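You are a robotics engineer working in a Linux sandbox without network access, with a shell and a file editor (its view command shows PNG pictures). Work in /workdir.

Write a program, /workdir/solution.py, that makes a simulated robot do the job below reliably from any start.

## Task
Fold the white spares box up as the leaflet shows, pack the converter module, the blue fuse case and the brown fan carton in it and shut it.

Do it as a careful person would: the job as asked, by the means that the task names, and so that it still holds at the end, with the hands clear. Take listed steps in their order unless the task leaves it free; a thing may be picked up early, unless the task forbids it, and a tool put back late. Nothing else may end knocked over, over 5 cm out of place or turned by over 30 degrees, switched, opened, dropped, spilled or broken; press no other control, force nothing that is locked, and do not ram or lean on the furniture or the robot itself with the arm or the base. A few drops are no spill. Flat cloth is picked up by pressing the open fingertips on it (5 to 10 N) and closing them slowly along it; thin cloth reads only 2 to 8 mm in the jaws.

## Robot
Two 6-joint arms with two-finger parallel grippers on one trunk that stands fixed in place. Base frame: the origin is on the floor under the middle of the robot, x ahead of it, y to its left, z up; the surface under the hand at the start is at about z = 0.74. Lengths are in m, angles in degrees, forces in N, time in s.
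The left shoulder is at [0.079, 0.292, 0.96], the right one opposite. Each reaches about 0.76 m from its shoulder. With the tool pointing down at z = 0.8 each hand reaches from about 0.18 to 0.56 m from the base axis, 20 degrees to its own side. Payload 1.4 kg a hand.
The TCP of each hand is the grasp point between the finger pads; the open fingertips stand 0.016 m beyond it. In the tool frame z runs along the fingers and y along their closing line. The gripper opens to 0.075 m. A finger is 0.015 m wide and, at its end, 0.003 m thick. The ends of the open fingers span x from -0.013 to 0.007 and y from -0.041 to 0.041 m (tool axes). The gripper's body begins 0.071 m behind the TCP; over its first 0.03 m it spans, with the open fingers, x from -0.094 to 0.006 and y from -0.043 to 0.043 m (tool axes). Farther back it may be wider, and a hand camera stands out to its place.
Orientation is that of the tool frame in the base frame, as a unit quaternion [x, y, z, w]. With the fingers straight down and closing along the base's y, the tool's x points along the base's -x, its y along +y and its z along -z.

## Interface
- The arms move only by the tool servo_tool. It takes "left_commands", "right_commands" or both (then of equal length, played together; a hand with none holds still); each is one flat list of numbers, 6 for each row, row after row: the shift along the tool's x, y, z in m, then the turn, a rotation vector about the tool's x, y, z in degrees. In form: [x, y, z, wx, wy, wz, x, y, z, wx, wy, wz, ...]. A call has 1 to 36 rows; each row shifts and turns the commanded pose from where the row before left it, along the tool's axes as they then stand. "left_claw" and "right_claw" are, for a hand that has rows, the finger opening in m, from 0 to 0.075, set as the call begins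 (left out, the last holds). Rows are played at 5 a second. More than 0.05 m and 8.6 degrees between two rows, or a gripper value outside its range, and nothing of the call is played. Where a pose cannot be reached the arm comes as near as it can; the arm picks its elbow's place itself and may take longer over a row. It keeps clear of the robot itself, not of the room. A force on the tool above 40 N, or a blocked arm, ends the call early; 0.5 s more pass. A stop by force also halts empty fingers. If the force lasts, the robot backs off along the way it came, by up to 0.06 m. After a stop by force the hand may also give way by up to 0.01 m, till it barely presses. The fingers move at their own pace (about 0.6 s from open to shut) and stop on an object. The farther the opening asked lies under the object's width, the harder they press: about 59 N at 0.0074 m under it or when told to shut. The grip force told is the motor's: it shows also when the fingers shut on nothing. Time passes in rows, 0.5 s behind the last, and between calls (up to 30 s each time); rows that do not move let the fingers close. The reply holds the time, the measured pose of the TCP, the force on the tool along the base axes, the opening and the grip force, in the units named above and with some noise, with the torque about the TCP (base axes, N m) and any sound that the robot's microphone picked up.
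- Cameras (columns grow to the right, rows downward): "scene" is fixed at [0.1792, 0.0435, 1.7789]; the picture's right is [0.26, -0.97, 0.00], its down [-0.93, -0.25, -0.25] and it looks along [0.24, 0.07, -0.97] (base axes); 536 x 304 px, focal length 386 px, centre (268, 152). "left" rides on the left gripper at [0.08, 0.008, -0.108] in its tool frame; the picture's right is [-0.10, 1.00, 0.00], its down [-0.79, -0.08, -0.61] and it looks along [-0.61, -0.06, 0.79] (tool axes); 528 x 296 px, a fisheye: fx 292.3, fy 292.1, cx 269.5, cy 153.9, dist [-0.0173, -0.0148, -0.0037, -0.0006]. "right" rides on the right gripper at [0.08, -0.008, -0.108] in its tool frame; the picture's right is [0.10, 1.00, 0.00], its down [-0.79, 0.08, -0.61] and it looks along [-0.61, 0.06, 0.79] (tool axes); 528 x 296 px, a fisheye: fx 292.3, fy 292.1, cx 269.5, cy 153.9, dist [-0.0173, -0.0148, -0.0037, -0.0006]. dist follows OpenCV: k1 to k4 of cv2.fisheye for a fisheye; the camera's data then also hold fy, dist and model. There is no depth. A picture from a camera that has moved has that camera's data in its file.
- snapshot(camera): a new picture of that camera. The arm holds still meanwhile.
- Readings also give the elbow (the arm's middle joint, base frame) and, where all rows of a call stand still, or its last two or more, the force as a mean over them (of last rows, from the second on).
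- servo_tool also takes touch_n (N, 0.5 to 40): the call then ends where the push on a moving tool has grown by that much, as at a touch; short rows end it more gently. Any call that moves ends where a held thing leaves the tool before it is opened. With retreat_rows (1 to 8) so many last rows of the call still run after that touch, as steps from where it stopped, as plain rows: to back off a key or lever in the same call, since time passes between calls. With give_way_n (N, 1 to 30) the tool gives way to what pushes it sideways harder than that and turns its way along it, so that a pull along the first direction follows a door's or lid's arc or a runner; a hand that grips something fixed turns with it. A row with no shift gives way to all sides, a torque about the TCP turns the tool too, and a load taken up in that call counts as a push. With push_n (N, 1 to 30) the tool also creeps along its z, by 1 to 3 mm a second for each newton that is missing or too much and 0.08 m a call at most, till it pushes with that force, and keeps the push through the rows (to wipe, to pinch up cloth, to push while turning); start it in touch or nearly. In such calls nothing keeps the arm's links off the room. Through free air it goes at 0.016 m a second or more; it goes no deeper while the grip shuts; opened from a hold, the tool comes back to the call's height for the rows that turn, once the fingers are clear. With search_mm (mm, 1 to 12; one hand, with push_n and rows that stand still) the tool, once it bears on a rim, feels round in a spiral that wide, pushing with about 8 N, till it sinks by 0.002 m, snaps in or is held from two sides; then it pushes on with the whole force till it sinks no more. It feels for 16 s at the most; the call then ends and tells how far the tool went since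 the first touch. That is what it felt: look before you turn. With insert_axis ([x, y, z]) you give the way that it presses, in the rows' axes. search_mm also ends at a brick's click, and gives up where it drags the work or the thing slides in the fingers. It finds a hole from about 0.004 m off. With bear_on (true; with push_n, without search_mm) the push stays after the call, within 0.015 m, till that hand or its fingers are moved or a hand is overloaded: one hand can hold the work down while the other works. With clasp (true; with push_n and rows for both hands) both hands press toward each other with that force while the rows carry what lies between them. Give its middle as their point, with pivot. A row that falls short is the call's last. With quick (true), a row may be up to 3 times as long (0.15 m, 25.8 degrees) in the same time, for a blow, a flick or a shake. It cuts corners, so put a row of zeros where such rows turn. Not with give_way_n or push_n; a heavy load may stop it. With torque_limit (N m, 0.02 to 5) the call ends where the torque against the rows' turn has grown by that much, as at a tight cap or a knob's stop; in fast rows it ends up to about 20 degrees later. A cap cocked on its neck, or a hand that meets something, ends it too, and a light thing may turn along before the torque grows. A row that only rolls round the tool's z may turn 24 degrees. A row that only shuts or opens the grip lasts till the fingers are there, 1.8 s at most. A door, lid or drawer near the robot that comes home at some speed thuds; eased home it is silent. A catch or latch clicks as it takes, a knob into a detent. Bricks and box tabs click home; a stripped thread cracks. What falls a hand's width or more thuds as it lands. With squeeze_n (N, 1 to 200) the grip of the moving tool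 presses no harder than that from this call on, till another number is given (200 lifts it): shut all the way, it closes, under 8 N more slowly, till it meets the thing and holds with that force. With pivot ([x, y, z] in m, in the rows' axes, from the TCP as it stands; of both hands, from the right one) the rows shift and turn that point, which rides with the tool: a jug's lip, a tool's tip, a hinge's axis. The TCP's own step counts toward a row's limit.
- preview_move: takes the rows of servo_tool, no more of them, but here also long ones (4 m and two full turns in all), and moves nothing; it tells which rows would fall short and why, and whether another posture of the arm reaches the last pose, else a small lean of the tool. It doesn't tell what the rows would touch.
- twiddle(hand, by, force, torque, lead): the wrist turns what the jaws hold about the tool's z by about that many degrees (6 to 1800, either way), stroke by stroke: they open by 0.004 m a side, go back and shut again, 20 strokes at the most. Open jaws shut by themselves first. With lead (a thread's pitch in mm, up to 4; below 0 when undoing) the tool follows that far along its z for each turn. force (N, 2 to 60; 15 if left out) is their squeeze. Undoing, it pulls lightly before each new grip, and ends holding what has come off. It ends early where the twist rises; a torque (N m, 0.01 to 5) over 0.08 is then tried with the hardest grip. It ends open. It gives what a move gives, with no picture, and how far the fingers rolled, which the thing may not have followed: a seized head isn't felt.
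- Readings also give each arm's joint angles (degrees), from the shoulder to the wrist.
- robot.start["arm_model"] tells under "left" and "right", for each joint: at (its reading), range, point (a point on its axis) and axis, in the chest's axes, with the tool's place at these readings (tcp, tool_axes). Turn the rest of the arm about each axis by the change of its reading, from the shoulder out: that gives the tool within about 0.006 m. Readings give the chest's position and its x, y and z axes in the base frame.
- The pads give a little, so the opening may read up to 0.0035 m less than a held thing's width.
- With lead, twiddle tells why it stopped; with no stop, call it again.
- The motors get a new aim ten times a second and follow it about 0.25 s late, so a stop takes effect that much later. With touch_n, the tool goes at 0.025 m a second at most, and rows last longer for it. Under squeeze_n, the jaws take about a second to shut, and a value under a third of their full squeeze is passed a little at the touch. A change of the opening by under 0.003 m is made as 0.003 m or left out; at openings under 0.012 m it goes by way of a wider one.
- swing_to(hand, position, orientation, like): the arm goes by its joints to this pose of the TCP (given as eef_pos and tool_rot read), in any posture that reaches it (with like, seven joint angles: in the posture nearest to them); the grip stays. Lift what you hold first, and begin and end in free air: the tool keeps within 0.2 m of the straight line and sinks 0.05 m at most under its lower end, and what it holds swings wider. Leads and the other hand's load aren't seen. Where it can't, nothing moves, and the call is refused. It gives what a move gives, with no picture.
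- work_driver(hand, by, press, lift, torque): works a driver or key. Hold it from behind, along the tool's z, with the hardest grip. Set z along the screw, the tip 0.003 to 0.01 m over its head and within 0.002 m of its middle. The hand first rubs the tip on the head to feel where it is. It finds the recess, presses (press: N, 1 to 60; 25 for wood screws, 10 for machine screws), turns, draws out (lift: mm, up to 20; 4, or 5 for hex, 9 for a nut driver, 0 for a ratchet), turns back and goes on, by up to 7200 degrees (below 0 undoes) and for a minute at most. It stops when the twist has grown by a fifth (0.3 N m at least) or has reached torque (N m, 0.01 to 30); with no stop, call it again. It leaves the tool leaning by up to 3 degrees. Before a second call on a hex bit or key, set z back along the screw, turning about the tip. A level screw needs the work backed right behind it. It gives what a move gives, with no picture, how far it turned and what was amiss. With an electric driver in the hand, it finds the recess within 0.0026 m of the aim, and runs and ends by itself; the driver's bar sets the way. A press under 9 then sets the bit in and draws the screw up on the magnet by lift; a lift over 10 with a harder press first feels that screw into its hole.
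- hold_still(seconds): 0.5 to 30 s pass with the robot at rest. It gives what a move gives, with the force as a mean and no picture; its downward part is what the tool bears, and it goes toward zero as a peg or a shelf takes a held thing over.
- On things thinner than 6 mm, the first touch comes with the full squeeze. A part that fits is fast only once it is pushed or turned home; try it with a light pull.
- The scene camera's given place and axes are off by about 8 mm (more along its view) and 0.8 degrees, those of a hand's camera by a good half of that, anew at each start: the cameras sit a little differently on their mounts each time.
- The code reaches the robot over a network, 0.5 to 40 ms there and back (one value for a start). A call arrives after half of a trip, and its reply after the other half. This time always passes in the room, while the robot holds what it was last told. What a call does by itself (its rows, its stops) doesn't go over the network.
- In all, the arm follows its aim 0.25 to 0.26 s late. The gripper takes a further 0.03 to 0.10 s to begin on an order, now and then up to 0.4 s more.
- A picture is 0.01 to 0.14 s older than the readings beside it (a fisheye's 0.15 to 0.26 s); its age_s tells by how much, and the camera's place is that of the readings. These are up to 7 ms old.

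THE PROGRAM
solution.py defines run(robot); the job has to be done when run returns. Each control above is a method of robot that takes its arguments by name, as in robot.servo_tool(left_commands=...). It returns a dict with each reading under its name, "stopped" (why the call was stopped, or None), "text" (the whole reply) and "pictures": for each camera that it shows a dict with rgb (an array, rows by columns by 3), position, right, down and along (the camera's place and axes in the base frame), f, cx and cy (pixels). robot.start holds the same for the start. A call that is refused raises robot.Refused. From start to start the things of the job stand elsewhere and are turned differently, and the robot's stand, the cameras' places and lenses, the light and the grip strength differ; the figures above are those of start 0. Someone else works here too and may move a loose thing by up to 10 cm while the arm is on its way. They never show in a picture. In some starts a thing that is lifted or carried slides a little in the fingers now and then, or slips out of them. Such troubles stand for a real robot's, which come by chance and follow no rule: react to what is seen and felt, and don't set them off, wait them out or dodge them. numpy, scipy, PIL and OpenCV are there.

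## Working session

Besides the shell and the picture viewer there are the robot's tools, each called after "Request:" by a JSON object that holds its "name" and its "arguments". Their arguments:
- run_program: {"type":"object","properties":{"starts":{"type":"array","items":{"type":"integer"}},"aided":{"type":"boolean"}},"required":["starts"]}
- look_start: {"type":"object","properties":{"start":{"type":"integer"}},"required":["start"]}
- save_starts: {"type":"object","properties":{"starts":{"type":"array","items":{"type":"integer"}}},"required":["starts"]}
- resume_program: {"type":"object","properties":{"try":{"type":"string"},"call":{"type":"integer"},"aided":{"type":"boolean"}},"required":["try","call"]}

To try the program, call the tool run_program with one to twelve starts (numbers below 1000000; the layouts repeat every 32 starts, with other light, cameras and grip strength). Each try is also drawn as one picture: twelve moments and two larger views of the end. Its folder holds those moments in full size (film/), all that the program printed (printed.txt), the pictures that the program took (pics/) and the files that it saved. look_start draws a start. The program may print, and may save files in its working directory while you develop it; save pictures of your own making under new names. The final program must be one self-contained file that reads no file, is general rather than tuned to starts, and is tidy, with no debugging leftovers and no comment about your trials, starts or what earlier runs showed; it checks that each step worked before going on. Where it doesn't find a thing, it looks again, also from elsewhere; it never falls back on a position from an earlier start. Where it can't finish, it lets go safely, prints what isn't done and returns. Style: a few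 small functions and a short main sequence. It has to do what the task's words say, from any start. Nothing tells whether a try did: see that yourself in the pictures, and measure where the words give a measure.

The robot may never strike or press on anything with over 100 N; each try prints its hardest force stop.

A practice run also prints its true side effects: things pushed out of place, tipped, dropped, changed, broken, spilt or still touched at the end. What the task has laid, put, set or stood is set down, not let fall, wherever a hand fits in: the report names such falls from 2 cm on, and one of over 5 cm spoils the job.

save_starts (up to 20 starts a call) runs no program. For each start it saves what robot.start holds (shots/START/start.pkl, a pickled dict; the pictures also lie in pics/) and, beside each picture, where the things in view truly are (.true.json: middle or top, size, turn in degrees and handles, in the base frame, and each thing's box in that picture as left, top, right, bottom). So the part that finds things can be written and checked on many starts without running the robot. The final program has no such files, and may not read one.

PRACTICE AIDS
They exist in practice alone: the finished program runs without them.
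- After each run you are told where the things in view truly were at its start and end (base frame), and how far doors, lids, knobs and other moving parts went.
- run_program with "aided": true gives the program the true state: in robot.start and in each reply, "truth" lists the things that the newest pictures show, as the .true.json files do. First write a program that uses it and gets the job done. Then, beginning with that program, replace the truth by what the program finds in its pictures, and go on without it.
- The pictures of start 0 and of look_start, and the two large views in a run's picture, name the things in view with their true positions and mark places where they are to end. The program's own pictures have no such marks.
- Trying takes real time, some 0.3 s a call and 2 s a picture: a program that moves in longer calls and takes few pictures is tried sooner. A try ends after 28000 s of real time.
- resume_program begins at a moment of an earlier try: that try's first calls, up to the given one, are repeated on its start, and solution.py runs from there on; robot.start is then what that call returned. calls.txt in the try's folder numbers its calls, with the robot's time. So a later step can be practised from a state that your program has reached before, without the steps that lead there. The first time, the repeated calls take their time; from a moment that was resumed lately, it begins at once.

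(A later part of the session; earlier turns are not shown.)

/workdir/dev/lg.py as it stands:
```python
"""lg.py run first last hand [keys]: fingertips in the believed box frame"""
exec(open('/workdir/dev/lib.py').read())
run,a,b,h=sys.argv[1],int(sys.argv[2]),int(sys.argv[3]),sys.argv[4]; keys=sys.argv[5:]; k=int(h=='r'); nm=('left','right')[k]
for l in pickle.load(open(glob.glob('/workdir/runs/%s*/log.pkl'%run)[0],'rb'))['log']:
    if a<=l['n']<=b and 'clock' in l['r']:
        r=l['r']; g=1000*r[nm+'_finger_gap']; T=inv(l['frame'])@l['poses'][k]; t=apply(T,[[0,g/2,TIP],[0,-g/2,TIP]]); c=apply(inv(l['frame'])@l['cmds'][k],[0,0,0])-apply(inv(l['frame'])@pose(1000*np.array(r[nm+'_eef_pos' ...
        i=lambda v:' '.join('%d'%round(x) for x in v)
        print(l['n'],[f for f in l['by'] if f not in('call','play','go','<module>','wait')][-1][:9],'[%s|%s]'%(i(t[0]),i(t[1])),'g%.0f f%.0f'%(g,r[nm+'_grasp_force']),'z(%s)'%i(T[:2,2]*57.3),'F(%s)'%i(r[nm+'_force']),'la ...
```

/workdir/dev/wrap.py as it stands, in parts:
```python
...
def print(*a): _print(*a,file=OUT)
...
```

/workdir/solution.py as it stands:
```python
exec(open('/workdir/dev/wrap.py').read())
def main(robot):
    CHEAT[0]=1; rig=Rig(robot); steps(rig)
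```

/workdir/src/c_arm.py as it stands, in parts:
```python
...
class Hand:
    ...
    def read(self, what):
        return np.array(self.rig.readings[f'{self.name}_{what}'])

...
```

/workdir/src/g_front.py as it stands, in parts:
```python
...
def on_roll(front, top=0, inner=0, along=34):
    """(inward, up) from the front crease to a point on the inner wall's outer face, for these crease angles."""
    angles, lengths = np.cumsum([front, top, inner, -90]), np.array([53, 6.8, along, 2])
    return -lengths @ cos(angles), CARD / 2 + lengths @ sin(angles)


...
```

Request:
{"name": "run_program", "arguments": {"starts": [18,6,0,7,28], "aided": true}}

```text
start 18: the program ran to its end; ended at 2497 s after 1162 calls; force stops 5, the hardest at 96 N; side effects: none; picture: runs/083_start18/film.png
truly, at the start (base frame, m): white spares box middle [0.455, 0.14, 0.741], turned -30.0 degrees; converter module middle [0.678, 0.03, 0.749], turned -93.0 degrees; white spares box inside top [0.456, 0.141, 0.743], turned -30.0 degrees; blue fuse case middle [0.359, -0.141, 0.749], turned -110.0 degrees; brown fan carton middle [0.497, -0.165, 0.749], turned 82.0 degrees; white spares box inner wall middle [0.371, -0.005, 0.741], turned to -0.0 degrees (shut 90.0, open 0.0); white spares box left front ear middle [0.291, 0.111, 0.741], turned to -0.0 degrees (shut 90.0, open 0.0); white spares box left side middle [0.344, 0.204, 0.741], turned to 0.0 degrees (shut 90.0, open 0.0); white spares box wall top middle [0.386, 0.02, 0.741], turned to -0.0 degrees (shut 90.0, open 0.0); white spares box front wall middle [0.401, 0.046, 0.741], turned to -0.0 degrees (shut 90.0, open 0.0); white spares box left back ear middle [0.398, 0.297, 0.741],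 turned to 0.0 degrees (shut 90.0, open 0.0); white spares box right front ear middle [0.512, -0.017, 0.741], turned to -0.0 degrees (shut 90.0, open 0.0); white spares box back wall middle [0.509, 0.234, 0.741], turned to -0.0 degrees (shut 90.0, open 0.0); white spares box left lid wing middle [0.461, 0.384, 0.741], turned to 0.0 degrees (shut 90.0, open 0.0); white spares box right side middle [0.566, 0.076, 0.741], turned to 0.0 degrees (shut 90.0, open 0.0); white spares box lid middle [0.561, 0.323, 0.741], turned to 0.0 degrees (shut 90.0, open 0.0)
truly, at the end (base frame, m): white spares box middle [0.415, 0.042, 0.741], turned 2.0 degrees; converter module middle [0.461, 0.073, 0.752], turned -179.0 degrees; white spares box inside top [0.415, 0.044, 0.743], turned 2.0 degrees; blue fuse case middle [0.375, 0.069, 0.752], turned -178.0 degrees; brown fan carton middle [0.414, 0.011, 0.752], turned -178.0 degrees; white spares box wall top middle [0.419, -0.081, 0.778], turned to 34.0 degrees (shut 90.0, open 0.0); white spares box inner wall middle [0.419, -0.061, 0.796], turned to 72.5 degrees (shut 90.0, open 0.0); white spares box front wall middle [0.419, -0.06, 0.758], turned to 38.9 degrees (shut 90.0, open 0.0); white spares box right front ear middle [0.494, -0.036, 0.772], turned to 84.2 degrees (shut 90.0, open 0.0); white spares box left front ear middle [0.341, -0.042, 0.772], turned to 83.7 degrees (shut 90.0, open 0.0); white spares box right side middle [0.52, 0.046, 0.768], turned to 82.4 degrees (shut 90.0, open 0.0); white spares box lid flap middle [0.405, 0.294, 0.876], turned to 63.8 degrees (shut 90.0, open 0.0); white spares box left side middle [0.31, 0.038, 0.768], turned to 81.9 degrees (shut 90.0, open 0.0); white spares box right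 back ear middle [0.488, 0.126, 0.772], turned to 84.3 degrees (shut 90.0, open 0.0); white spares box left lid wing middle [0.313, 0.221, 0.831], turned to 96.8 degrees (shut 90.0, open 0.0); white spares box left back ear middle [0.335, 0.121, 0.772], turned to 83.8 degrees (shut 90.0, open 0.0)
truly, parts that move: white spares box inner wall turns from 90 (shut) to 0 (open) degrees: -0 at the start, -0.1 to 122.8 on the way, 72.5 at the end; white spares box left front ear turns from 90 (shut) to 0 (open) degrees: -0 at the start, -4.8 to 140.3 on the way, 83.7 at the end; white spares box left side turns from 90 (shut) to 0 (open) degrees: 0 at the start, 0 to 136.9 on the way, 81.9 at the end; white spares box wall top turns from 90 (shut) to 0 (open) degrees: -0 at the start, -0.1 to 60.1 on the way, 34 at the end; white spares box front wall turns from 90 (shut) to 0 (open) degrees: -0 at the start, -2.8 to 92.3 on the way, 38.9 at the end; white spares box left back ear turns from 90 (shut) to 0 (open) degrees: 0 at the start, -4.8 to 140.8 on the way, 83.8 at the end; white spares box right front ear turns from 90 (shut) to 0 (open) degrees: -0 at the start, -7.7 to 141 on the way, 84.2 at the end; white spares box back wall turns from 90 (shut) to 0 (open) degrees: -0 at the start, -1 to 81.6 on the way, 33.7 at the end

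start 6: the program ran to its end; ended at 1214 s after 564 calls; force stops 4, the hardest at 40 N; side effects: none; picture: runs/083_start6/film.png
truly, at the start (base frame, m): white spares box middle [0.381, 0.34, 0.741], turned -29.0 degrees; converter module middle [0.519, -0.032, 0.749], turned -93.0 degrees; white spares box inside top [0.382, 0.342, 0.743], turned -29.0 degrees; blue fuse case middle [0.361, -0.171, 0.749], turned -147.0 degrees; brown fan carton middle [0.375, -0.019, 0.749], turned -35.0 degrees; white spares box front wall middle [0.329, 0.245, 0.741], turned to -0.0 degrees (shut 90.0, open 0.0); white spares box wall top middle [0.315, 0.219, 0.741], turned to -0.0 degrees (shut 90.0, open 0.0); white spares box inner wall middle [0.301, 0.193, 0.741], turned to -0.0 degrees (shut 90.0, open 0.0); white spares box left front ear middle [0.217, 0.307, 0.741], turned to -0.0 degrees (shut 90.0, open 0.0); white spares box right front ear middle [0.442, 0.185, 0.741], turned to -0.0 degrees (shut 90.0, open 0.0); white spares box left side middle [0.269, 0.402, 0.741], turned to 0.0 degrees (shut 90.0, open 0.0); white spares box right side middle [0.494, 0.279, 0.741], turned to 0.0 degrees (shut 90.0, open 0.0); white spares box back wall middle [0.433, 0.435, 0.741], turned to -0.0 degrees (shut 90.0, open 0.0); white spares box left back ear middle [0.32, 0.496, 0.741], turned to 0.0 degrees (shut 90.0, open 0.0); white spares box right back ear middle [0.545, 0.374, 0.741], turned to 0.0 degrees (shut 90.0, open 0.0); leaflet middle [0.684, 0.256, 0.873], turned -101.0 degrees
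truly, at the end (base frame, m): white spares box middle [0.416, 0.184, 0.742], turned 0.0 degrees; converter module middle [0.571, -0.198, 0.749], turned -93.0 degrees; white spares box inside top [0.416, 0.186, 0.743], turned 0.0 degrees; blue fuse case middle [0.361, -0.171, 0.749], turned -147.0 degrees; brown fan carton middle [0.468, -0.138, 0.749], turned -35.0 degrees; white spares box left side middle [0.31, 0.184, 0.768], turned to 81.3 degrees (shut 90.0, open 0.0); white spares box left front ear middle [0.339, 0.102, 0.772], turned to 82.9 degrees (shut 90.0, open 0.0); white spares box left back ear middle [0.339, 0.266, 0.772], turned to 83.3 degrees (shut 90.0, open 0.0); white spares box front wall middle [0.416, 0.076, 0.742], turned to -0.2 degrees (shut 90.0, open 0.0); white spares box back wall middle [0.416, 0.292, 0.741], turned to 0.0 degrees (shut 90.0, open 0.0); white spares box wall top middle [0.416, 0.046, 0.742], turned to 10.5 degrees (shut 90.0, open 0.0); white spares box right back ear middle [0.492, 0.265, 0.772], turned to 83.6 degrees (shut 90.0, open 0.0); white spares box right front ear middle [0.493, 0.101, 0.772], turned to 79.6 degrees (shut 90.0, open 0.0); white spares box right side middle [0.521, 0.184, 0.768], turned to 81.6 degrees (shut 90.0, open 0.0); white spares box inner wall middle [0.416, 0.017, 0.749], turned to 3.8 degrees (shut 90.0, open 0.0); white spares box left lid wing middle [0.298, 0.398, 0.742], turned to 0.1 degrees (shut 90.0, open 0.0)
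truly, parts that move: white spares box front wall turns from 90 (shut) to 0 (open) degrees: -0 at the start, -3.9 to 0.9 on the way, -0.2 at the end; white spares box wall top turns from 90 (shut) to 0 (open) degrees: -0 at the start, -0.1 to 30.6 on the way, 10.5 at the end; white spares box inner wall turns from 90 (shut) to 0 (open) degrees: -0 at the start, -0.1 to 18.8 on the way, 3.8 at the end; white spares box left front ear turns from 90 (shut) to 0 (open) degrees: -0 at the start, -4.2 to 140.2 on the way, 82.9 at the end; white spares box right front ear turns from 90 (shut) to 0 (open) degrees: -0 at the start, -5.9 to 135.1 on the way, 79.6 at the end; white spares box left side turns from 90 (shut) to 0 (open) degrees: 0 at the start, 0 to 136.6 on the way, 81.3 at the end; white spares box right side turns from 90 (shut) to 0 (open) degrees: 0 at the start, 0 to 137.5 on the way, 81.6 at the end; white spares box back wall turns from 90 (shut) to 0 (open) degrees: -0 at the start, -0.8 to 1 on the way, 0 at the end

start 0: the program ran to its end; ended at 2570 s after 1173 calls; force stops 10, the hardest at 74 N; side effects: sp fan is still touched; picture: runs/083_start0/film.png
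truly, at the start (base frame, m): white spares box middle [0.415, 0.133, 0.741], turned -5.0 degrees; converter module middle [0.571, -0.081, 0.749], turned -130.0 degrees; white spares box inside top [0.415, 0.135, 0.743], turned -5.0 degrees; blue fuse case middle [0.406, -0.308, 0.749], turned -120.0 degrees; brown fan carton middle [0.434, -0.145, 0.749], turned 18.0 degrees; white spares box left side middle [0.287, 0.144, 0.741], turned to 0.0 degrees (shut 90.0, open 0.0); white spares box back wall middle [0.424, 0.241, 0.741], turned to -0.0 degrees (shut 90.0, open 0.0); white spares box left back ear middle [0.297, 0.251, 0.741], turned to 0.0 degrees (shut 90.0, open 0.0); white spares box front wall middle [0.406, 0.025, 0.741], turned to -0.0 degrees (shut 90.0, open 0.0); white spares box left front ear middle [0.278, 0.037, 0.741], turned to -0.0 degrees (shut 90.0, open 0.0); white spares box wall top middle [0.403, -0.005, 0.741], turned to -0.0 degrees (shut 90.0, open 0.0); white spares box right side middle [0.543, 0.122, 0.741], turned to 0.0 degrees (shut 90.0, open 0.0); white spares box lid middle [0.433, 0.344, 0.741], turned to 0.0 degrees (shut 90.0, open 0.0); white spares box left lid wing middle [0.317, 0.357, 0.741], turned to 0.0 degrees (shut 90.0, open 0.0); white spares box right back ear middle [0.552, 0.229, 0.741], turned to 0.0 degrees (shut 90.0, open 0.0); white spares box inner wall middle [0.4, -0.034, 0.741], turned to -0.0 degrees (shut 90.0, open 0.0)
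truly, at the end (base frame, m): white spares box middle [0.45, 0.031, 0.741], turned -3.0 degrees; converter module middle [0.488, 0.057, 0.752], turned 174.0 degrees; white spares box inside top [0.45, 0.032, 0.743], turned -3.0 degrees; blue fuse case middle [0.407, 0.061, 0.752], turned 174.0 degrees; brown fan carton middle [0.466, 0.039, 0.889], turned 176.0 degrees; white spares box inner wall middle [0.444, -0.068, 0.798], turned to 73.1 degrees (shut 90.0, open 0.0); white spares box right side middle [0.555, 0.024, 0.768], turned to 82.0 degrees (shut 90.0, open 0.0); white spares box right back ear middle [0.53, 0.107, 0.772], turned to 84.1 degrees (shut 90.0, open 0.0); white spares box right front ear middle [0.521, -0.055, 0.772], turned to 84.0 degrees (shut 90.0, open 0.0); white spares box left back ear middle [0.378, 0.116, 0.772], turned to 83.9 degrees (shut 90.0, open 0.0); white spares box wall top middle [0.442, -0.09, 0.782], turned to 33.6 degrees (shut 90.0, open 0.0); white spares box front wall middle [0.444, -0.07, 0.76], turned to 43.9 degrees (shut 90.0, open 0.0); white spares box back wall middle [0.456, 0.137, 0.752], turned to 23.0 degrees (shut 90.0, open 0.0); white spares box left side middle [0.345, 0.037, 0.768], turned to 82.3 degrees (shut 90.0, open 0.0); white spares box left front ear middle [0.368, -0.048, 0.772], turned to 79.2 degrees (shut 90.0, open 0.0); white spares box lid middle [0.461, 0.22, 0.811], turned to 16.5 degrees (shut 90.0, open 0.0)
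truly, parts that move: white spares box left side turns from 90 (shut) to 0 (open) degrees: 0 at the start, 0 to 138.1 on the way, 82.3 at the end; white spares box back wall turns from 90 (shut) to 0 (open) degrees: -0 at the start, -0.8 to 58.4 on the way, 23 at the end; white spares box left back ear turns from 90 (shut) to 0 (open) degrees: 0 at the start, -7.2 to 141.3 on the way, 83.9 at the end; white spares box front wall turns from 90 (shut) to 0 (open) degrees: -0 at the start, -3 to 93.2 on the way, 43.9 at the end; white spares box left front ear turns from 90 (shut) to 0 (open) degrees: -0 at the start, -7.2 to 138.3 on the way, 79.2 at the end; white spares box wall top turns from 90 (shut) to 0 (open) degrees: -0 at the start, -0.1 to 59.7 on the way, 33.6 at the end; white spares box right side turns from 90 (shut) to 0 (open) degrees: 0 at the start, 0 to 138.2 on the way, 82 at the end; white spares box lid turns from 90 (shut) to 0 (open) degrees: 0 at the start, -0.2 to 45.1 on the way, 16.5 at the end

start 7: the program ran to its end; ended at 1324 s after 612 calls; force stops 5, the hardest at 48 N; side effects: none; picture: runs/083_start7/film.png
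truly, at the start (base frame, m): white spares box middle [0.515, 0.206, 0.741], turned 31.0 degrees; converter module middle [0.41, -0.032, 0.749], turned -176.0 degrees; white spares box inside top [0.514, 0.207, 0.743], turned 31.0 degrees; blue fuse case middle [0.692, -0.027, 0.749], turned 38.0 degrees; brown fan carton middle [0.51, -0.074, 0.749], turned -35.0 degrees; white spares box left back ear middle [0.35, 0.233, 0.741], turned to 0.0 degrees (shut 90.0, open 0.0); white spares box left side middle [0.404, 0.14, 0.741], turned to 0.0 degrees (shut 90.0, open 0.0); white spares box left lid wing middle [0.304, 0.33, 0.741], turned to 0.0 degrees (shut 90.0, open 0.0); white spares box back wall middle [0.459, 0.299, 0.741], turned to -0.0 degrees (shut 90.0, open 0.0); white spares box lid middle [0.407, 0.387, 0.741], turned to -0.0 degrees (shut 90.0, open 0.0); white spares box left front ear middle [0.46, 0.048, 0.741], turned to -0.0 degrees (shut 90.0, open 0.0); white spares box front wall middle [0.57, 0.113, 0.741], turned to -0.0 degrees (shut 90.0, open 0.0); white spares box lid flap middle [0.356, 0.472, 0.741], turned to 0.0 degrees (shut 90.0, open 0.0); white spares box right back ear middle [0.57, 0.364, 0.741], turned to 0.0 degrees (shut 90.0, open 0.0); white spares box wall top middle [0.585, 0.087, 0.741], turned to -0.0 degrees (shut 90.0, open 0.0); white spares box right lid wing middle [0.506, 0.45, 0.741], turned to 0.0 degrees (shut 90.0, open 0.0)
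truly, at the end (base frame, m): white spares box middle [0.393, 0.09, 0.741], turned -3.0 degrees; converter module middle [0.405, -0.102, 0.749], turned -176.0 degrees; white spares box inside top [0.393, 0.092, 0.743], turned -3.0 degrees; blue fuse case middle [0.566, -0.205, 0.749], turned 39.0 degrees; brown fan carton middle [0.521, -0.102, 0.749], turned -35.0 degrees; white spares box lid flap middle [0.41, 0.399, 0.741], turned to 0.0 degrees (shut 90.0, open 0.0); white spares box right lid wing middle [0.522, 0.298, 0.742], turned to 0.3 degrees (shut 90.0, open 0.0); white spares box lid middle [0.405, 0.301, 0.741], turned to -0.0 degrees (shut 90.0, open 0.0); white spares box back wall middle [0.399, 0.198, 0.742], turned to 0.0 degrees (shut 90.0, open 0.0); white spares box right back ear middle [0.472, 0.167, 0.771], turned to 83.9 degrees (shut 90.0, open 0.0); white spares box left lid wing middle [0.287, 0.311, 0.741], turned to -0.0 degrees (shut 90.0, open 0.0); white spares box left back ear middle [0.322, 0.176, 0.772], turned to 83.5 degrees (shut 90.0, open 0.0); white spares box right side middle [0.497, 0.085, 0.768], turned to 84.8 degrees (shut 90.0, open 0.0); white spares box left side middle [0.288, 0.096, 0.768], turned to 82.5 degrees (shut 90.0, open 0.0); leaflet middle [0.856, 0.355, 0.873], turned -73.0 degrees; white spares box right front ear middle [0.463, 0.005, 0.771], turned to 83.3 degrees (shut 90.0, open 0.0)
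truly, parts that move: white spares box left back ear turns from 90 (shut) to 0 (open) degrees: 0 at the start, -7.4 to 141.2 on the way, 83.5 at the end; white spares box left side turns from 90 (shut) to 0 (open) degrees: 0 at the start, 0 to 138.2 on the way, 82.5 at the end; white spares box left lid wing turns from 90 (shut) to 0 (open) degrees: 0 at the start, 0 to 0 on the way, -0 at the end; white spares box back wall turns from 90 (shut) to 0 (open) degrees: -0 at the start, -1.4 to 0.5 on the way, 0 at the end; white spares box lid turns from 90 (shut) to 0 (open) degrees: -0 at the start, -0.4 to 0.1 on the way, -0 at the end; white spares box left front ear turns from 90 (shut) to 0 (open) degrees: -0 at the start, -7.4 to 141 on the way, 83.6 at the end; white spares box front wall turns from 90 (shut) to 0 (open) degrees: -0 at the start, -1.9 to 91.7 on the way, 41.6 at the end; white spares box lid flap turns from 90 (shut) to 0 (open) degrees: 0 at the start, 0 to 0 on the way, 0 at the end

start 28: the program ran to its end; ended at 2669 s after 1229 calls; force stops 2, the hardest at 40 N; side effects: none; picture: runs/083_start28/film.png
truly, at the start (base frame, m): white spares box middle [0.388, 0.283, 0.741], turned -4.0 degrees; converter module middle [0.345, -0.077, 0.749], turned 110.0 degrees; white spares box inside top [0.388, 0.285, 0.743], turned -4.0 degrees; blue fuse case middle [0.237, -0.015, 0.749], turned -107.0 degrees; brown fan carton middle [0.449, -0.06, 0.749], turned 58.0 degrees; white spares box front wall middle [0.381, 0.175, 0.741], turned to -0.0 degrees (shut 90.0, open 0.0); white spares box left side middle [0.26, 0.292, 0.741], turned to 0.0 degrees (shut 90.0, open 0.0); white spares box back wall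 middle [0.395, 0.391, 0.741], turned to -0.0 degrees (shut 90.0, open 0.0); white spares box wall top middle [0.379, 0.145, 0.741], turned to -0.0 degrees (shut 90.0, open 0.0); white spares box left front ear middle [0.253, 0.184, 0.741], turned to -0.0 degrees (shut 90.0, open 0.0); white spares box right side middle [0.516, 0.275, 0.741], turned to 0.0 degrees (shut 90.0, open 0.0); white spares box inner wall middle [0.377, 0.116, 0.741], turned to -0.0 degrees (shut 90.0, open 0.0); white spares box left back ear middle [0.267, 0.399, 0.741], turned to 0.0 degrees (shut 90.0, open 0.0); white spares box right front ear middle [0.509, 0.168, 0.741], turned to -0.0 degrees (shut 90.0, open 0.0); white spares box right back ear middle [0.523, 0.382, 0.741], turned to 0.0 degrees (shut 90.0, open 0.0); white spares box lid middle [0.402, 0.494, 0.741], turned to 0.0 degrees (shut 90.0, open 0.0)
truly, at the end (base frame, m): white spares box middle [0.417, 0.05, 0.741], turned -4.0 degrees; converter module middle [0.465, 0.08, 0.752], turned -5.0 degrees; white spares box inside top [0.417, 0.052, 0.743], turned -4.0 degrees; blue fuse case middle [0.377, 0.083, 0.752], turned 175.0 degrees; brown fan carton middle [0.461, -0.108, 0.749], turned 58.0 degrees; white spares box left back ear middle [0.346, 0.136, 0.772], turned to 84.2 degrees (shut 90.0, open 0.0); white spares box left side middle [0.312, 0.057, 0.768], turned to 82.0 degrees (shut 90.0, open 0.0); white spares box left lid wing middle [0.333, 0.235, 0.835], turned to 92.2 degrees (shut 90.0, open 0.0); white spares box back wall middle [0.424, 0.153, 0.757], turned to 35.3 degrees (shut 90.0, open 0.0); white spares box lid middle [0.43, 0.237, 0.816], turned to -0.4 degrees (shut 90.0, open 0.0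); white spares box left front ear middle [0.335, -0.026, 0.772], turned to 84.0 degrees (shut 90.0, open 0.0); white spares box right back ear middle [0.498, 0.125, 0.771], turned to 84.4 degrees (shut 90.0, open 0.0); white spares box inner wall middle [0.41, -0.046, 0.798], turned to 72.3 degrees (shut 90.0, open 0.0); white spares box front wall middle [0.41, -0.05, 0.761], turned to 46.3 degrees (shut 90.0, open 0.0); white spares box lid flap middle [0.434, 0.297, 0.881], turned to 63.1 degrees (shut 90.0, open 0.0); white spares box wall top middle [0.409, -0.069, 0.783], turned to 34.4 degrees (shut 90.0, open 0.0)
truly, parts that move: white spares box front wall turns from 90 (shut) to 0 (open) degrees: -0 at the start, -2.7 to 92.1 on the way, 46.3 at the end; white spares box left side turns from 90 (shut) to 0 (open) degrees: 0 at the start, 0 to 137 on the way, 82 at the end; white spares box back wall turns from 90 (shut) to 0 (open) degrees: -0 at the start, -1 to 82.7 on the way, 35.3 at the end; white spares box wall top turns from 90 (shut) to 0 (open) degrees: -0 at the start, -0.1 to 60.6 on the way, 34.4 at the end; white spares box left front ear turns from 90 (shut) to 0 (open) degrees: -0 at the start, -4.8 to 140.8 on the way, 84 at the end; white spares box right side turns from 90 (shut) to 0 (open) degrees: 0 at the start, 0 to 138.7 on the way, 82.8 at the end; white spares box inner wall turns from 90 (shut) to 0 (open) degrees: -0 at the start, -0.1 to 123.5 on the way, 72.3 at the end; white spares box left back ear turns from 90 (shut) to 0 (open) degrees: 0 at the start, -4.8 to 141.1 on the way, 84.2 at the end
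```

```bash
cd /workdir; cat > dev/sm.py <<'E'
"""sm.py run [first last]: short summary of out.txt"""
import sys,glob,re
a,b=(int(x) for x in sys.argv[2:4]) if len(sys.argv)>3 else (0,1e9)
for f in sorted(glob.glob('/workdir/runs/%s*/out.txt'%sys.argv[1])):
    o=[];last=None;n=0
    for l in open(f):
        l=l.strip(); m=re.match(r'(?:## )?(\d+) ',l)
        if m: n=int(m.group(1))
        if not a<=n<=b: continue
        if l.startswith('##'): w=l.split(); o.append('\n #%s %s %s'%(w[1],w[2],w[3])); last=None
        elif 'STOP' in l:
            why='F40' if 'force on' in l else 'blk' if 'blocked' in l else 'left' if 'held' in l or 'left the' in l else 'reach' if 'reach' in l else l[9:70]
            o.append('%d!%s(%s)'%(n,why,','.join(x for x in re.findall(r"'(\w+):",l) if x not in('go','play','act','wait'))))
        elif 'MISS' in l: o.append('%dMISS'%n)
        elif ' see ' in l:
            for k,e,t in re.findall(r'(\w+) (-?\d+)/(-?\d+)',l): o.append((k+':' if k!=last else '')+(t if abs(int(e)-int(t))<4 else '%s/%s@%d'%(e,t,n))); last=k
        elif ' slide ' in l: o.append('S')
        elif ' turn ' in l: o.append('T')
        elif ' drag ' in l: o.append('D'+l.split()[2][:2])
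        elif l.startswith(('conv','table')): pass
        else: o.append(l[:150])
    print(f.split('/')[-2],' '.join(o))
E
python3 dev/sm.py 083 | cut -c1-420; grep -h '^##' runs/083_start18/out.txt | tail -1 | cut -c1-60
```

```text
083_start0 
 #29 survey t=63 S S Dco 
 #66 make_room t=119 sR:0/11@81 26 17/29@116 17/32@134 146!F40(ratchet) 20/34@155 16/37@176 S 59/74@203 74/82@231 T S S sL:13 21 25 30 32 72 82 
 #381 fold_sides t=850 S S ebR:85 efR:84 ebL:84 453MISS 455MISS 462!F40(settle) 463!F40(settle) 464!F40(settle) 465!F40(press_on) 466!F40(press_on) efL:77 83 491!F40(lift) 
 #498 fold_ears t=1185 T S S iw:9 548MISS 552MISS 624!left(follow) 627!left(follow) 629!left(follow) 631!blk(follow) 633!left(follow) 634!left() 635!F40(pinch_home) fw:95/54@657 wt:88/33@657 iw:90/74@657 sR:87/82@657 efR:90/84@657 ebR:89/83@657 sL:87/83@657 efL:90/82@657 ebL:89/83@657 fw:54 
 #665 fold_front t=1462 S T S wR:9/15@707 17/23@723 30 32 73/40@776 787!blk(ratchet) 81/74@795 96 T S wL:14 24 30 35 73 95 S fl:11/20@978 24/31@995 74 90 
 #1039 crease_lid t=2327 fw:47/40@1052 wt:30/36@1052 iw:74/89@1052 efR:83/88@1052 sL:82/91@1052 efL:81/87@1052 fw:48/42@1064 wt:26/34@1064 iw:85/74@1064 bw:24 sR:87/82@1064 
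 #1064 raise_lid t=2396 1165MISS 1168!F40(look,travel) 1170!F40(look,travel) 1172!reach(look,travel) 1173!reach(lift) TROUBLE the right hand can't get to where it is needed
083_start18 
 #29 survey t=63 S T T S S Dco 
 #94 make_room t=176 sR:0/11@111 0/25@126 0/36@142 0/74@157 159MISS 163MISS 22/74@179 82 82 S sL:16 22 28 32 36 73 365MISS 82 
 #367 fold_sides t=842 T T S S ebR:85 efR:84 ebL:84 efL:84 
 #476 fold_ears t=1137 S S wt:0/5@509 iw:9/4@509 601!left(pinch_home) 603!left(pinch_home) fw:90/53@619 wt:88/34@619 iw:90/72@619 sR:89/83@619 efR:89/84@619 ebR:89/84@619 sL:90/82@619 efL:89/84@619 ebL:89/83@619 sR:89/83@621 efR:89/84@621 ebR:89/84@621 efL:89/84@621 ebL:89/83@621 ebR:89/84@623 efL:89/84@623 ebL:89/83@623 fw:53 
 #633 fold_front t=1379 S fw:48/43@642 T S sL:72/82@663 wR:10/17@676 sL:72/82@678 688!F40(ratchet) wR:22/28@696 33 718MISS 722MISS 37 742MISS 746MISS 36/73@761 763MISS 767MISS 97 S S S T S iw:72/66@839 S 74/66@863 efL:90/82@863 wL:17 874!F40(ratchet) 27 34 74 90 97 T fl:20 26/32@1015 73 1057MISS 89 
 #1059 crease_lid t=2307 fw:42/27@1072 wt:32/38@1072 iw:68/90@1072 sL:80/90@1072 wt:25/34@1087 iw:82/72@1087 bw:26/35@1087 
 #1087 raise_lid t=2378 fw:36/48@1099 lid:10/-0@1099 1157!F40(view,travel) 1158!F40(lift) 1159!reach(view,travel) 1161!F40(view,travel) TROUBLE the right hand can't get to where it is needed
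083_start28 
 #29 survey t=60 S T Dco Dbl Dbr 
 #87 make_room t=153 sR:0/10@102 0/23@117 126!F40(ratchet) 0/26@134 143!F40(ratchet) 0/32@151 0/74@166 168MISS 172MISS 0/74@185 187MISS 191MISS 0/74@204 206MISS 210MISS 2/74@223 S 249!blk(overfold) 250!blk(overfold) 77 S 286!blk(overfold) 72/80@296 S 321!blk(overfold) 75/81@331 T S 70/82@375 S S sL:17 24 28 33 72 82 
 #502 fold_sides t=1112 S ebR:84 efR:85 ebL:84 560MISS efL:84 
 #587 fold_ears t=1370 S S iw:6 629MISS 633MISS 718!left(pinch_home) 721!left(pinch_home) 722!left() fw:95/53@737 wt:88/34@737 iw:90/72@737 ebR:89/84@737 efL:89/84@737 ebL:89/83@737 ebR:89/84@739 efL:89/84@739 ebL:89/83@739 fw:53 ebR:89/83@748 
 #748 fold_front t=1623 S T S wR:0/17@791 12/28@806 33 35/74@841 96 S fw:53/43@877 S T S S wL:17 26 31 36 74 93 S iw:74/67@1031 T S S fl:20 29 28/37@1108 70 90 
 #1150 crease_lid t=2512 fw:43/28@1161 wt:33/38@1161 iw:65/89@1161 sL:80/88@1161 fw:35/40@1175 wt:27/34@1175 iw:83/72@1175 bw:30/35@1175 
 #1175 raise_lid t=2580 fw:34/46@1188 bw:28/35@1188 lid:7/-0@1188 1223MISS 1224!reach(view,travel) 1226!reach(view,travel) 1227!reach(lift) 1228!reach(view,travel) TROUBLE the right hand can't get to where it is needed
083_start6 
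 #29 survey t=62 S T S T S S Dbr Dco 
 #114 make_room t=198 sR:9/13@129 140!F40(ratchet) 20 162!F40(ratchet) 22/28@170 180!F40(ratchet) 28 202!F40(ratchet) 27/32@210 30/36@227 S 60/73@255 82 S T S 80/70@312 sL:15 23 34 73 81 
 #404 fold_sides t=849 S 417MISS 421MISS ebR:85 efR:80 ebL:84 efL:84 
 #490 fold_ears t=1111 S S 510MISS 514MISS wt:0/6@527 iw:5/0@527 wt:0/8@545 iw:11/2@545 547MISS 551MISS wt:0/10@564 iw:14/4@564 TROUBLE the inner wall's edge doesn't come off the table
083_start7 
 #28 survey t=58 S T S T S Dco Dbr Dbl 
 #108 make_room t=200 sR:0/12@123 131!F40(ratchet) 0/16@139 15/27@155 167!F40(ratchet) 15/34@175 36/73@193 S 73/85@227 S T S sL:18 31 33 34 73 82 
 #365 fold_sides t=799 S ebR:85 efR:84 ebL:84 efL:84 
 #443 fold_ears t=1052 S S iw:6 568!left(pinch_home) fw:93/53@585 wt:88/34@585 iw:90/71@585 efR:88/84@585 ebR:89/84@585 ebL:89/84@585 efR:88/84@587 ebR:89/84@587 ebL:89/84@587 fw:53 ebR:89/84@598 
 #598 fold_front t=1298 S fw:47/42@606 iw:67/71@606 ebR:89/84@606 607!F40(stroke,travel) 609!F40(stroke,travel) 611!F40(stroke,travel) TROUBLE the left hand can't get to where it is needed
## 1087 raise_lid t=2378 real 1643 iw 72 wt 34 fw 39 efR 84 
```

```bash
cd /workdir; python3 dev/lg.py 083_start18 520 612 r fw wt iw sR efR | awk 'NR%2==1' | cut -c1-120 | sed 's/follow //; s/ lag[0-9]*//; s/ f0//'; python3 dev/lg.py 083_start18 515 600 l | awk 'NR%20==3'
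```

```text
520 act [-4 -172 76|-5 -212 12] g75 z(20 46) F(-1 -1 0) fw0 wt5 iw4 sR82 efR84 
522 act [-4 -164 69|-4 -204 6] g75 z(20 46) F(-1 0 1) fw0 wt5 iw4 sR82 efR84 
524 act [-3 -155 69|-3 -194 6] g75 z(20 46) F(-1 -1 -1) fw0 wt5 iw4 sR82 efR84 
526 act [-4 -146 68|-4 -185 5] g75 z(19 46) F(-1 -1 1) fw0 wt5 iw4 sR82 efR84 
528 act [-4 -141 71|-5 -182 8] g75 z(20 45) F(0 0 -2) fw1 wt7 iw6 sR82 efR84 
530 act [-4 -136 86|-5 -176 23] g75 z(20 45) F(0 -3 -2) fw6 wt10 iw8 sR82 efR84 
532 act [-3 -130 99|-4 -170 36] g75 f1 z(20 45) F(0 -1 -2) fw12 wt13 iw10 sR82 efR84 
534 act [-4 -122 114|-4 -162 51] g75 f1 z(20 45) F(1 -2 -4) fw20 wt15 iw12 sR82 efR84 
536 act [-4 -109 131|-4 -148 68] g75 f1 z(20 46) F(-1 -3 0) fw34 wt15 iw12 sR82 efR84 
538 act [-4 -102 139|-4 -141 75] g75 f1 z(19 46) F(0 -3 -1) fw41 wt15 iw12 sR82 efR84 
540 act [-3 -126 97|-1 -164 33] g75 z(20 47) F(-1 1 2) fw21 wt8 iw7 sR82 efR84 
542 act [-3 -169 83|-3 -209 20] g75 z(19 46) F(1 1 -2) fw21 wt8 iw7 sR82 efR84 
544 act [-4 -203 29|-4 -203 29] g0 f42 z(20 43) F(-1 -2 1) fw21 wt8 iw7 sR82 efR84 
546 act [-6 -187 26|-6 -187 26] g0 f42 z(20 42) F(-1 -1 0) fw21 wt8 iw7 sR82 efR84 
548 act [-6 -181 30|-6 -181 30] g0 f42 z(19 42) F(-1 -1 -2) fw21 wt8 iw7 sR82 efR84 
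550 act [-4 -165 46|-4 -165 46] g0 f42 z(20 42) F(0 -1 -1) fw25 wt8 iw7 sR82 efR84 
552 act [-4 -158 55|-4 -158 55] g0 f42 z(20 43) F(0 -2 -2) fw31 wt9 iw8 sR82 efR84 
554 act [-4 -147 69|-4 -147 69] g0 f42 z(20 42) F(0 -1 -2) fw40 wt10 iw8 sR82 efR84 
556 act [-4 -135 79|-4 -135 79] g0 f42 z(19 42) F(1 -1 0) fw49 wt12 iw10 sR82 efR84 
558 act [-4 -115 92|-4 -115 92] g0 f42 z(19 43) F(0 -1 -2) fw63 wt12 iw10 sR82 efR84 
560 act [-4 -109 94|-4 -109 94] g0 f42 z(20 43) F(-3 -3 0) fw67 wt12 iw10 sR82 efR85 
562 act [-3 -92 99|-3 -92 99] g0 f43 z(20 43) F(1 -1 0) fw77 wt12 iw10 sR81 efR87 
564 act [-3 -85 99|-3 -93 88] g14 z(20 43) F(0 0 2) fw82 wt12 iw10 sR81 efR88 
566 act [-4 -76 96|-4 -96 67] g35 z(20 45) F(0 0 1) fw88 wt12 iw10 sR81 efR89 
568 act [-3 -72 94|-3 -93 58] g42 z(20 46) F(0 0 2) fw90 wt12 iw10 sR81 efR91 
570 act [-3 -65 96|-3 -88 43] g57 z(20 50) F(-1 -2 2) fw91 wt16 iw12 sR81 efR92 
572 act [-3 -62 94|-3 -88 43] g57 f1 z(19 48) F(2 -2 1) fw91 wt18 iw14 sR81 efR93 
574 act [-3 -57 91|-2 -88 43] g57 f2 z(20 45) F(-2 -2 2) fw92 wt22 iw17 sR81 efR101 
576 act [-3 -54 87|-2 -89 42] g57 f2 z(20 43) F(-2 -2 5) fw92 wt25 iw18 sR81 efR104 
578 act [-3 -52 81|-2 -88 40] g54 f2 z(20 40) F(0 0 4) fw92 wt35 iw19 sR81 efR103 
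580 act [0 -51 76|0 -91 38] g54 f2 z(20 37) F(0 -1 6) fw92 wt42 iw19 sR81 efR101 
582 act [-2 -51 67|-1 -88 38] g46 f2 z(20 33) F(-2 1 9) fw92 wt43 iw32 sR81 efR98 
584 act [-2 -53 58|-2 -88 31] g44 f3 z(20 33) F(-1 1 9) fw90 wt41 iw51 sR81 efR96 
586 act [-2 -62 42|-3 -98 17] g44 f3 z(20 31) F(1 5 4) fw88 wt40 iw92 sR84 efR89 
588 act [-3 -64 39|-3 -99 19] g41 f3 z(20 26) F(1 1 8) fw88 wt39 iw99 sR85 efR89 
590 act [-4 -63 35|-4 -95 20] g36 f3 z(19 23) F(0 1 7) fw89 wt39 iw104 sR85 efR89 
592 act [-4 -63 30|-4 -90 18] g29 f3 z(19 22) F(0 1 8) fw89 wt40 iw107 sR86 efR90 
594 act [-4 -67 27|-3 -88 18] g23 f6 z(20 22) F(0 2 9) fw89 wt43 iw113 sR86 efR90 
596 act [-9 -64 4|-9 -98 2] g34 f2 z(19 3) F(-2 -1 7) fw90 wt41 iw122 sR87 efR90 
598 act [-8 -63 5|-8 -96 7] g34 f1 z(19 -3) F(2 4 5) fw90 wt40 iw121 sR87 efR90 
600 act [-8 -64 5|-8 -87 5] g23 f5 z(19 -1) F(1 4 5) fw90 wt40 iw123 sR87 efR90 
602 act [-6 -67 7|-6 -84 7] g16 f4 z(19 0) F(0 0 0) fw90 wt47 iw122 sR88 efR90 
604 act [-6 -71 7|-6 -83 7] g12 f6 z(19 0) F(1 1 -1) fw90 wt54 iw121 sR88 efR90 
606 act [-10 -77 2|-10 -86 2] g9 f29 z(19 -1) F(1 2 15) fw90 wt59 iw121 sR88 efR90 
608 act [-13 -79 -3|-13 -87 -2] g9 f29 z(18 -2) F(0 2 26) fw90 wt60 iw120 sR88 efR90 
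610 act [-8 -75 5|-8 -110 7] g36 z(19 -3) F(1 1 8) fw90 wt60 iw119 sR88 efR90 
612 act [-79 -625 248|-123 -685 249] g75 z(0 -1) F(2 -1 0) fw53 wt34 iw72 sR83 efR84 
518 act [-7 38 0|-7 38 0] g0 f42 z(0 -14) F(1 0 21) lag47  
538 act [-7 38 0|-7 38 0] g0 f42 z(0 -14) F(0 0 21) lag47  
558 act [-7 37 0|-7 37 0] g0 f42 z(0 -14) F(0 0 21) lag47  
578 act [-7 37 0|-7 37 0] g0 f42 z(0 -14) F(0 -1 21) lag47  
598 act [-7 37 0|-7 37 0] g0 f42 z(0 -14) F(0 -1 20) lag47  
```

```bash
cd /workdir; for r in 059 060 061 062; do echo == $r; grep -v '^import\|^sys\|^from' runs/${r}_start0/solution.py | tail -22 | cut -c1-230; done | tail -48; cut -c1-150 runs/060_start0/printed.txt | tail -32
```

```text
    g=resume(robot,'058_start0',125)
    try: main(g)
    finally: g.dump()
def main(g):
    g.snap('scene'); g.B=truebox(g); key='sL'
    c=wall(g,'left',(-101.5,0,0),(-1,0,0),(0,1,0),-10)
    c.go((42,25,75,0),claw=75,squeeze_n=200); g.B=truebox(g); closing(c,key,F=22); g.save()
== 060
def run(robot):
    g=resume(robot,'051_start0',400)
    try: main(g)
    finally: g.dump()
def main(g):
    g.snap('scene'); g.B=truebox(g); h='right'; print(g.B[:3,3],yawof(g.B),ang(g,K))
    hold(g,'left',(-10,35),lean(-90,15),(-1,0,0),22); g.snap('scene'); g.B=truebox(g); print(g.B[:3,3],g.F('left')); g.save()
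    c=Roll(g,h,(-10,-81.5,0),(0,-1,0),(-1,0,0),-20); cb=lambda w:brief(g,h,np.round(w[:4]),K)
    travel(g,h,c.true(-128,70,75,-58),claw=75); g.snap(h); c.go((-128,12,75,-58)); c.off=settle(g,h,c.true(-128,12,75,-58),2); c.w=(-128,12,75,-58)
    follow(c,(-120,4,75,-58),(-102,3,75,-58),cb=cb,ds=5)
    follow(c,(-96,12,75,-58),*[(*polar(92,a,2),75,-58) for a in(20,35,50)],cb=cb); g.call('hold_still',seconds=10)
    follow(c,(*polar(92,15,2),75,-58),(-125,20,75,-58),cb=cb,ds=25); g.save()
    c.go((-125,22,3,-52),claw=0,still=2); c.w=(-125,22,3,-52)
    follow(c,(-105,24,3,-52),*[(*PR(a,14,10,34),3,-52) for a in(20,40,60,75)],cb=cb,ds=10,extra=1); g.save()
    follow(c,AG(PR(84,16,11,34),35,-55),*[AB(PR(*p),z) for p,z in[((88,25,14,34),38),((88,40,14,34),36),((86,52,14,32),34)]],cb=cb,extra=1,ds=10); g.snap(h); g.save()
    g.call('hold_still',seconds=10)
    follow(c,*[AB(PR(*p),z) for p,z in[((82,30,10,32),36),((80,55,12,32),33),((82,70,14,30),30),((84,85,14,27),27),((85,90,20,27),25)]],cb=cb,extra=1,ds=10); g.save()
== 061
def run(robot):
    g=resume(robot,'060_start0',488)
    try: main(g)
    finally: g.dump()
def main(g):
    g.snap('scene'); g.B=truebox(g); h='right'
    c=Roll(g,h,(-10,-81.5,0),(0,-1,0),(-1,0,0),-20); cb=lambda w:brief(g,h,np.round(w[:4]),K)
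    c.w=AB(PR(85,90,20,27),25); c.off=g.arm[h].ik(g.cmd[h],g.q(h))[0]-(g.arm[h].ik(c.true(*c.w),g.q(h))[0]-g.dq[h]); print(c.off)
    follow(c,AB((25,52),25,-12),AB((22,48),22,-14),cb=cb,extra=1); g.call('hold_still',seconds=20); cb(c.w); g.snap(h); g.save()
    follow(c,AB((22,42),22,-12),AB((22,36),20,-10),AB((20,30),18,-6),AB((16,25),16,-4),AB((12,22),16,-3),AB((9,21),17,-3),cb=cb,extra=1); g.snap(h); g.save()
== 062
def run(robot):
    g=resume(robot,'061_start0',508)
    try: main(g)
    finally: g.dump()
def main(g):
    g.snap('scene'); g.B=truebox(g); h='right'
    c=Roll(g,h,(-10,-81.5,0),(0,-1,0),(-1,0,0),-20); cb=lambda w:brief(g,h,np.round(w[:4]),K)
    c.go((-3,16,20,-10)); cb((0,)); c.go((-3,16,20,0)); cb((0,))
    for w in(17,14,11,8):
        c.go((-3,16,w,0),claw=w,still=2); cb((w,g.r['right_grasp_force'])); print(g.r['text'][-150:] if 'lick' in g.r['text'] else '')
    g.save(); c.go((-10,16,40,0),claw=40,still=2); cb((0,)); c.go((-10,85,40,0)); cb((0,)); g.snap(h); g.save()
[0.4   0.176 0.74 ] -0.3910913970570249 fw -0 wt 4 iw 7 sL 85 sR 84 efL 85 efR 84
hold margin [55.871  0.07   0.123]
[0.4   0.176 0.74 ] [-0.2 -0.4 21.3]
#### state 409 
417 [-120.    4.   75.  -58.] [  -5 -203    4] F [ 0 -1  2] g75 fw -0 wt 4 iw 7 sL 85 sR 84 efL 85 efR 84 t 0
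421 [-102.    3.   75.  -58.] [  -5 -186    3] F [-1 -1  1] g75 fw 1 wt 6 iw 8 sL 85 sR 84 efL 85 efR 84 t 0
422 [-96.  12.  75. -58.] [  -4 -182    7] F [ 0  0 -1] g75 fw 2 wt 7 iw 9 sL 85 sR 84 efL 85 efR 84 t 0
425 [-87.  31.  75. -58.] [  -4 -172   29] F [-1 -3  1] g75 fw 10 wt 11 iw 13 sL 85 sR 84 efL 85 efR 84 t 0
428 [-77.  53.  75. -58.] [  -3 -160   54] F [ 0  0 -2] g75 fw 24 wt 13 iw 15 sL 85 sR 84 efL 85 efR 84 t 0
431 [-61.  71.  75. -58.] [  -4 -144   73] F [ 0 -3 -2] g75 fw 38 wt 13 iw 15 sL 85 sR 84 efL 85 efR 84 t 0
434 [-89.  23.  75. -58.] [  -4 -165   31] F [1 0 1] g75 fw 19 wt 7 iw 9 sL 85 sR 84 efL 85 efR 84 t 0
436 [-125.   20.   75.  -58.] [  -4 -206   22] F [ 1  0 -1] g75 fw 19 wt 7 iw 9 sL 85 sR 84 efL 85 efR 84 t 0
#### state 436 
440 [-105.   24.    3.  -52.] [  -4 -189   25] F [0 0 0] g0 fw 19 wt 7 iw 9 sL 85 sR 84 efL 85 efR 84 t 0
444 [-81.  46.   3. -52.] [  -4 -165   45] F [ 0 -1  1] g0 fw 26 wt 8 iw 10 sL 85 sR 84 efL 85 efR 84 t 0
448 [-61.  71.   3. -52.] [  -5 -145   70] F [ 0  0 -2] g0 fw 41 wt 10 iw 12 sL 85 sR 84 efL 85 efR 84 t 0
452 [-34.  88.   3. -52.] [  -4 -115   92] F [ 1 -2  0] g0 fw 61 wt 11 iw 13 sL 85 sR 84 efL 85 efR 84 t 0
456 [-10.  93.   3. -52.] [ -3 -92  96] F [ 0 -2 -2] g0 fw 74 wt 11 iw 13 sL 84 sR 83 efL 87 efR 87 t 0
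#### state 456 
460 [-14.  65.  35. -55.] [ -4 -97  66] F [ 1 -1  1] g35 fw 83 wt 11 iw 13 sL 84 sR 83 efL 88 efR 88 t 0
464 [ -3.  38.  56. -66.] [ -5 -86  40] F [-1 -2  1] g56 fw 90 wt 11 iw 13 sL 84 sR 83 efL 91 efR 91 t 0
467 [ -3.  36.  56. -56.] [ -4 -83  42] F [-1 -2  1] g56 fw 91 wt 18 iw 20 sL 84 sR 83 efL 92 efR 92 t 0
469 [ -3.  34.  52. -53.] [ -3 -82  42] F [-2 -1  5] g52 fw 91 wt 21 iw 22 sL 84 sR 83 efL 92 efR 92 t 0
#### state 470 
476 [ -3.  36.  54. -76.] [ -7 -91  27] F [ 0 -2  0] g55 fw 86 wt 12 iw 12 sL 84 sR 83 efL 89 efR 89 t 0
480 [ -3.  33.  51. -61.] [ -3 -84  39] F [-1 -3  2] g52 fw 91 wt 17 iw 16 sL 84 sR 83 efL 91 efR 92 t 0
483 [ -3.  30.  47. -50.] [ -2 -81  41] F [-1 -3  6] g47 fw 91 wt 28 iw 22 sL 84 sR 83 efL 96 efR 95 t 0
486 [ -3.  27.  43. -43.] [ -2 -80  36] F [-3 -2  8] g43 fw 91 wt 44 iw 23 sL 84 sR 83 efL 98 efR 96 t 0
488 [ -3.  25.  40. -38.] [ -2 -82  31] F [-1  0  7] g41 fw 91 wt 60 iw 24 sL 84 sR 84 efL 98 efR 98 t 0
#### state 488 
```

```bash
cd /workdir; cut -c1-150 runs/061_start0/printed.txt; grep -n -A7 'def PR\|def AB\|def AG' dev/act.py | cut -c1-200 | head -16; python3 - <<'E'
exec(open('/workdir/dev/lib.py').read())
for p in((84,16,11,34),(86,25,14,34),(85,40,14,34),(83,52,14,32),(82,70,14,30),(84,85,14,27),(85,90,20,27)): print(p,np.array(on_roll(*p))+[-81.5,0])
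E
```

```text
[ 0.2627  2.5934  1.017   4.9091  3.7538 -0.8449]
491 [-12.  25.  46. -36.] [ -1 -90  29] F [0 1 6] g46 fw 88 wt 64 iw 24 sL 84 sR 84 efL 95 efR 94 t 0
493 [-14.  22.  44. -36.] [ -2 -94  26] F [0 2 5] g46 fw 83 wt 74 iw 24 sL 86 sR 86 efL 89 efR 89 t 0
494 [-14.  22.  44. -36.] [ -2 -94  25] F [0 3 6] g46 fw 82 wt 78 iw 23 sL 87 sR 87 efL 89 efR 89 t 0
#### state 495 
497 [-12.  22.  39. -30.] [ -3 -93  27] F [-1  1  8] g40 fw 81 wt 86 iw 23 sL 90 sR 90 efL 89 efR 89 t 0
499 [-10.  20.  36. -27.] [ -4 -90  29] F [-3 -2 12] g36 fw 81 wt 86 iw 26 sL 90 sR 90 efL 89 efR 89 t 0
STOP stopped in row 1 (right hand): the held thing left the tool; the commanded pose is now the []
501 [ -6.  18.  29. -25.] [ -2 -81  12] F [0 0 0] g29 fw 89 wt 96 iw 53 sL 90 sR 90 efL 90 efR 89 t 0
503 [ -4.  16.  22. -24.] [ -5 -83   9] F [0 4 8] g23 fw 89 wt 97 iw 62 sL 90 sR 90 efL 90 efR 89 t 0
505 [ -3.  16.  16. -22.] [ -5 -81  12] F [-3 -1  8] g21 fw 89 wt 97 iw 63 sL 90 sR 90 efL 90 efR 89 t 0
507 [ -3.  17.  13. -18.] [ -6 -77  14] F [-1 -1  6] g20 fw 89 wt 96 iw 65 sL 90 sR 90 efL 90 efR 89 t 0
#### state 508 
172:def AB(A,zB,iB=-3):
173-    return (iB,zB,np.hypot(A[0]-iB,A[1]-zB),-np.degrees(np.arctan2(A[1]-zB,A[0]-iB)))
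174:def AG(A,gap,b):
175-    t=np.radians(b); return (A[0]-gap*np.cos(t),A[1]+gap*np.sin(t),gap,b)
176-def anchor(g,h):
177-    g.anc=(h,app(true(g,h),[0,0,TZ]),g.B.copy())
178-_take=Rig.take
179-def take(s,r):
180-    _take(s,r)
181-    if getattr(s,'anc',None) and 'clock' in r:
--
184:def PR(fw,wt,iw,r,o=2):
185-    d=lambda a:np.array([-np.cos(np.radians(a)),np.sin(np.radians(a))])
186-    return np.array([0,1.5])+53*d(fw)+6.8*d(fw+wt)+r*d(fw+wt+iw)+o*d(fw+wt+iw-90)
187-def wall(g,h,o,u,cam,ln=0): return Wall(g,h,o,u,cam,ln)
188-def passes(c,key,L=53.5,d=15,F=28,sq=16,top=32,n=6,hold=8):
(84, 16, 11, 34) [-75.5  93.4]
(86, 25, 14, 34) [-64.9  89.7]
(85, 40, 14, 34) [-57.9  83.7]
(83, 52, 14, 32) [-56.8  77.1]
(82, 70, 14, 30) [-54.2  66.4]
(84, 85, 14, 27) [-53.3  56.1]
(85, 90, 20, 27) [-52.7  49.8]
```

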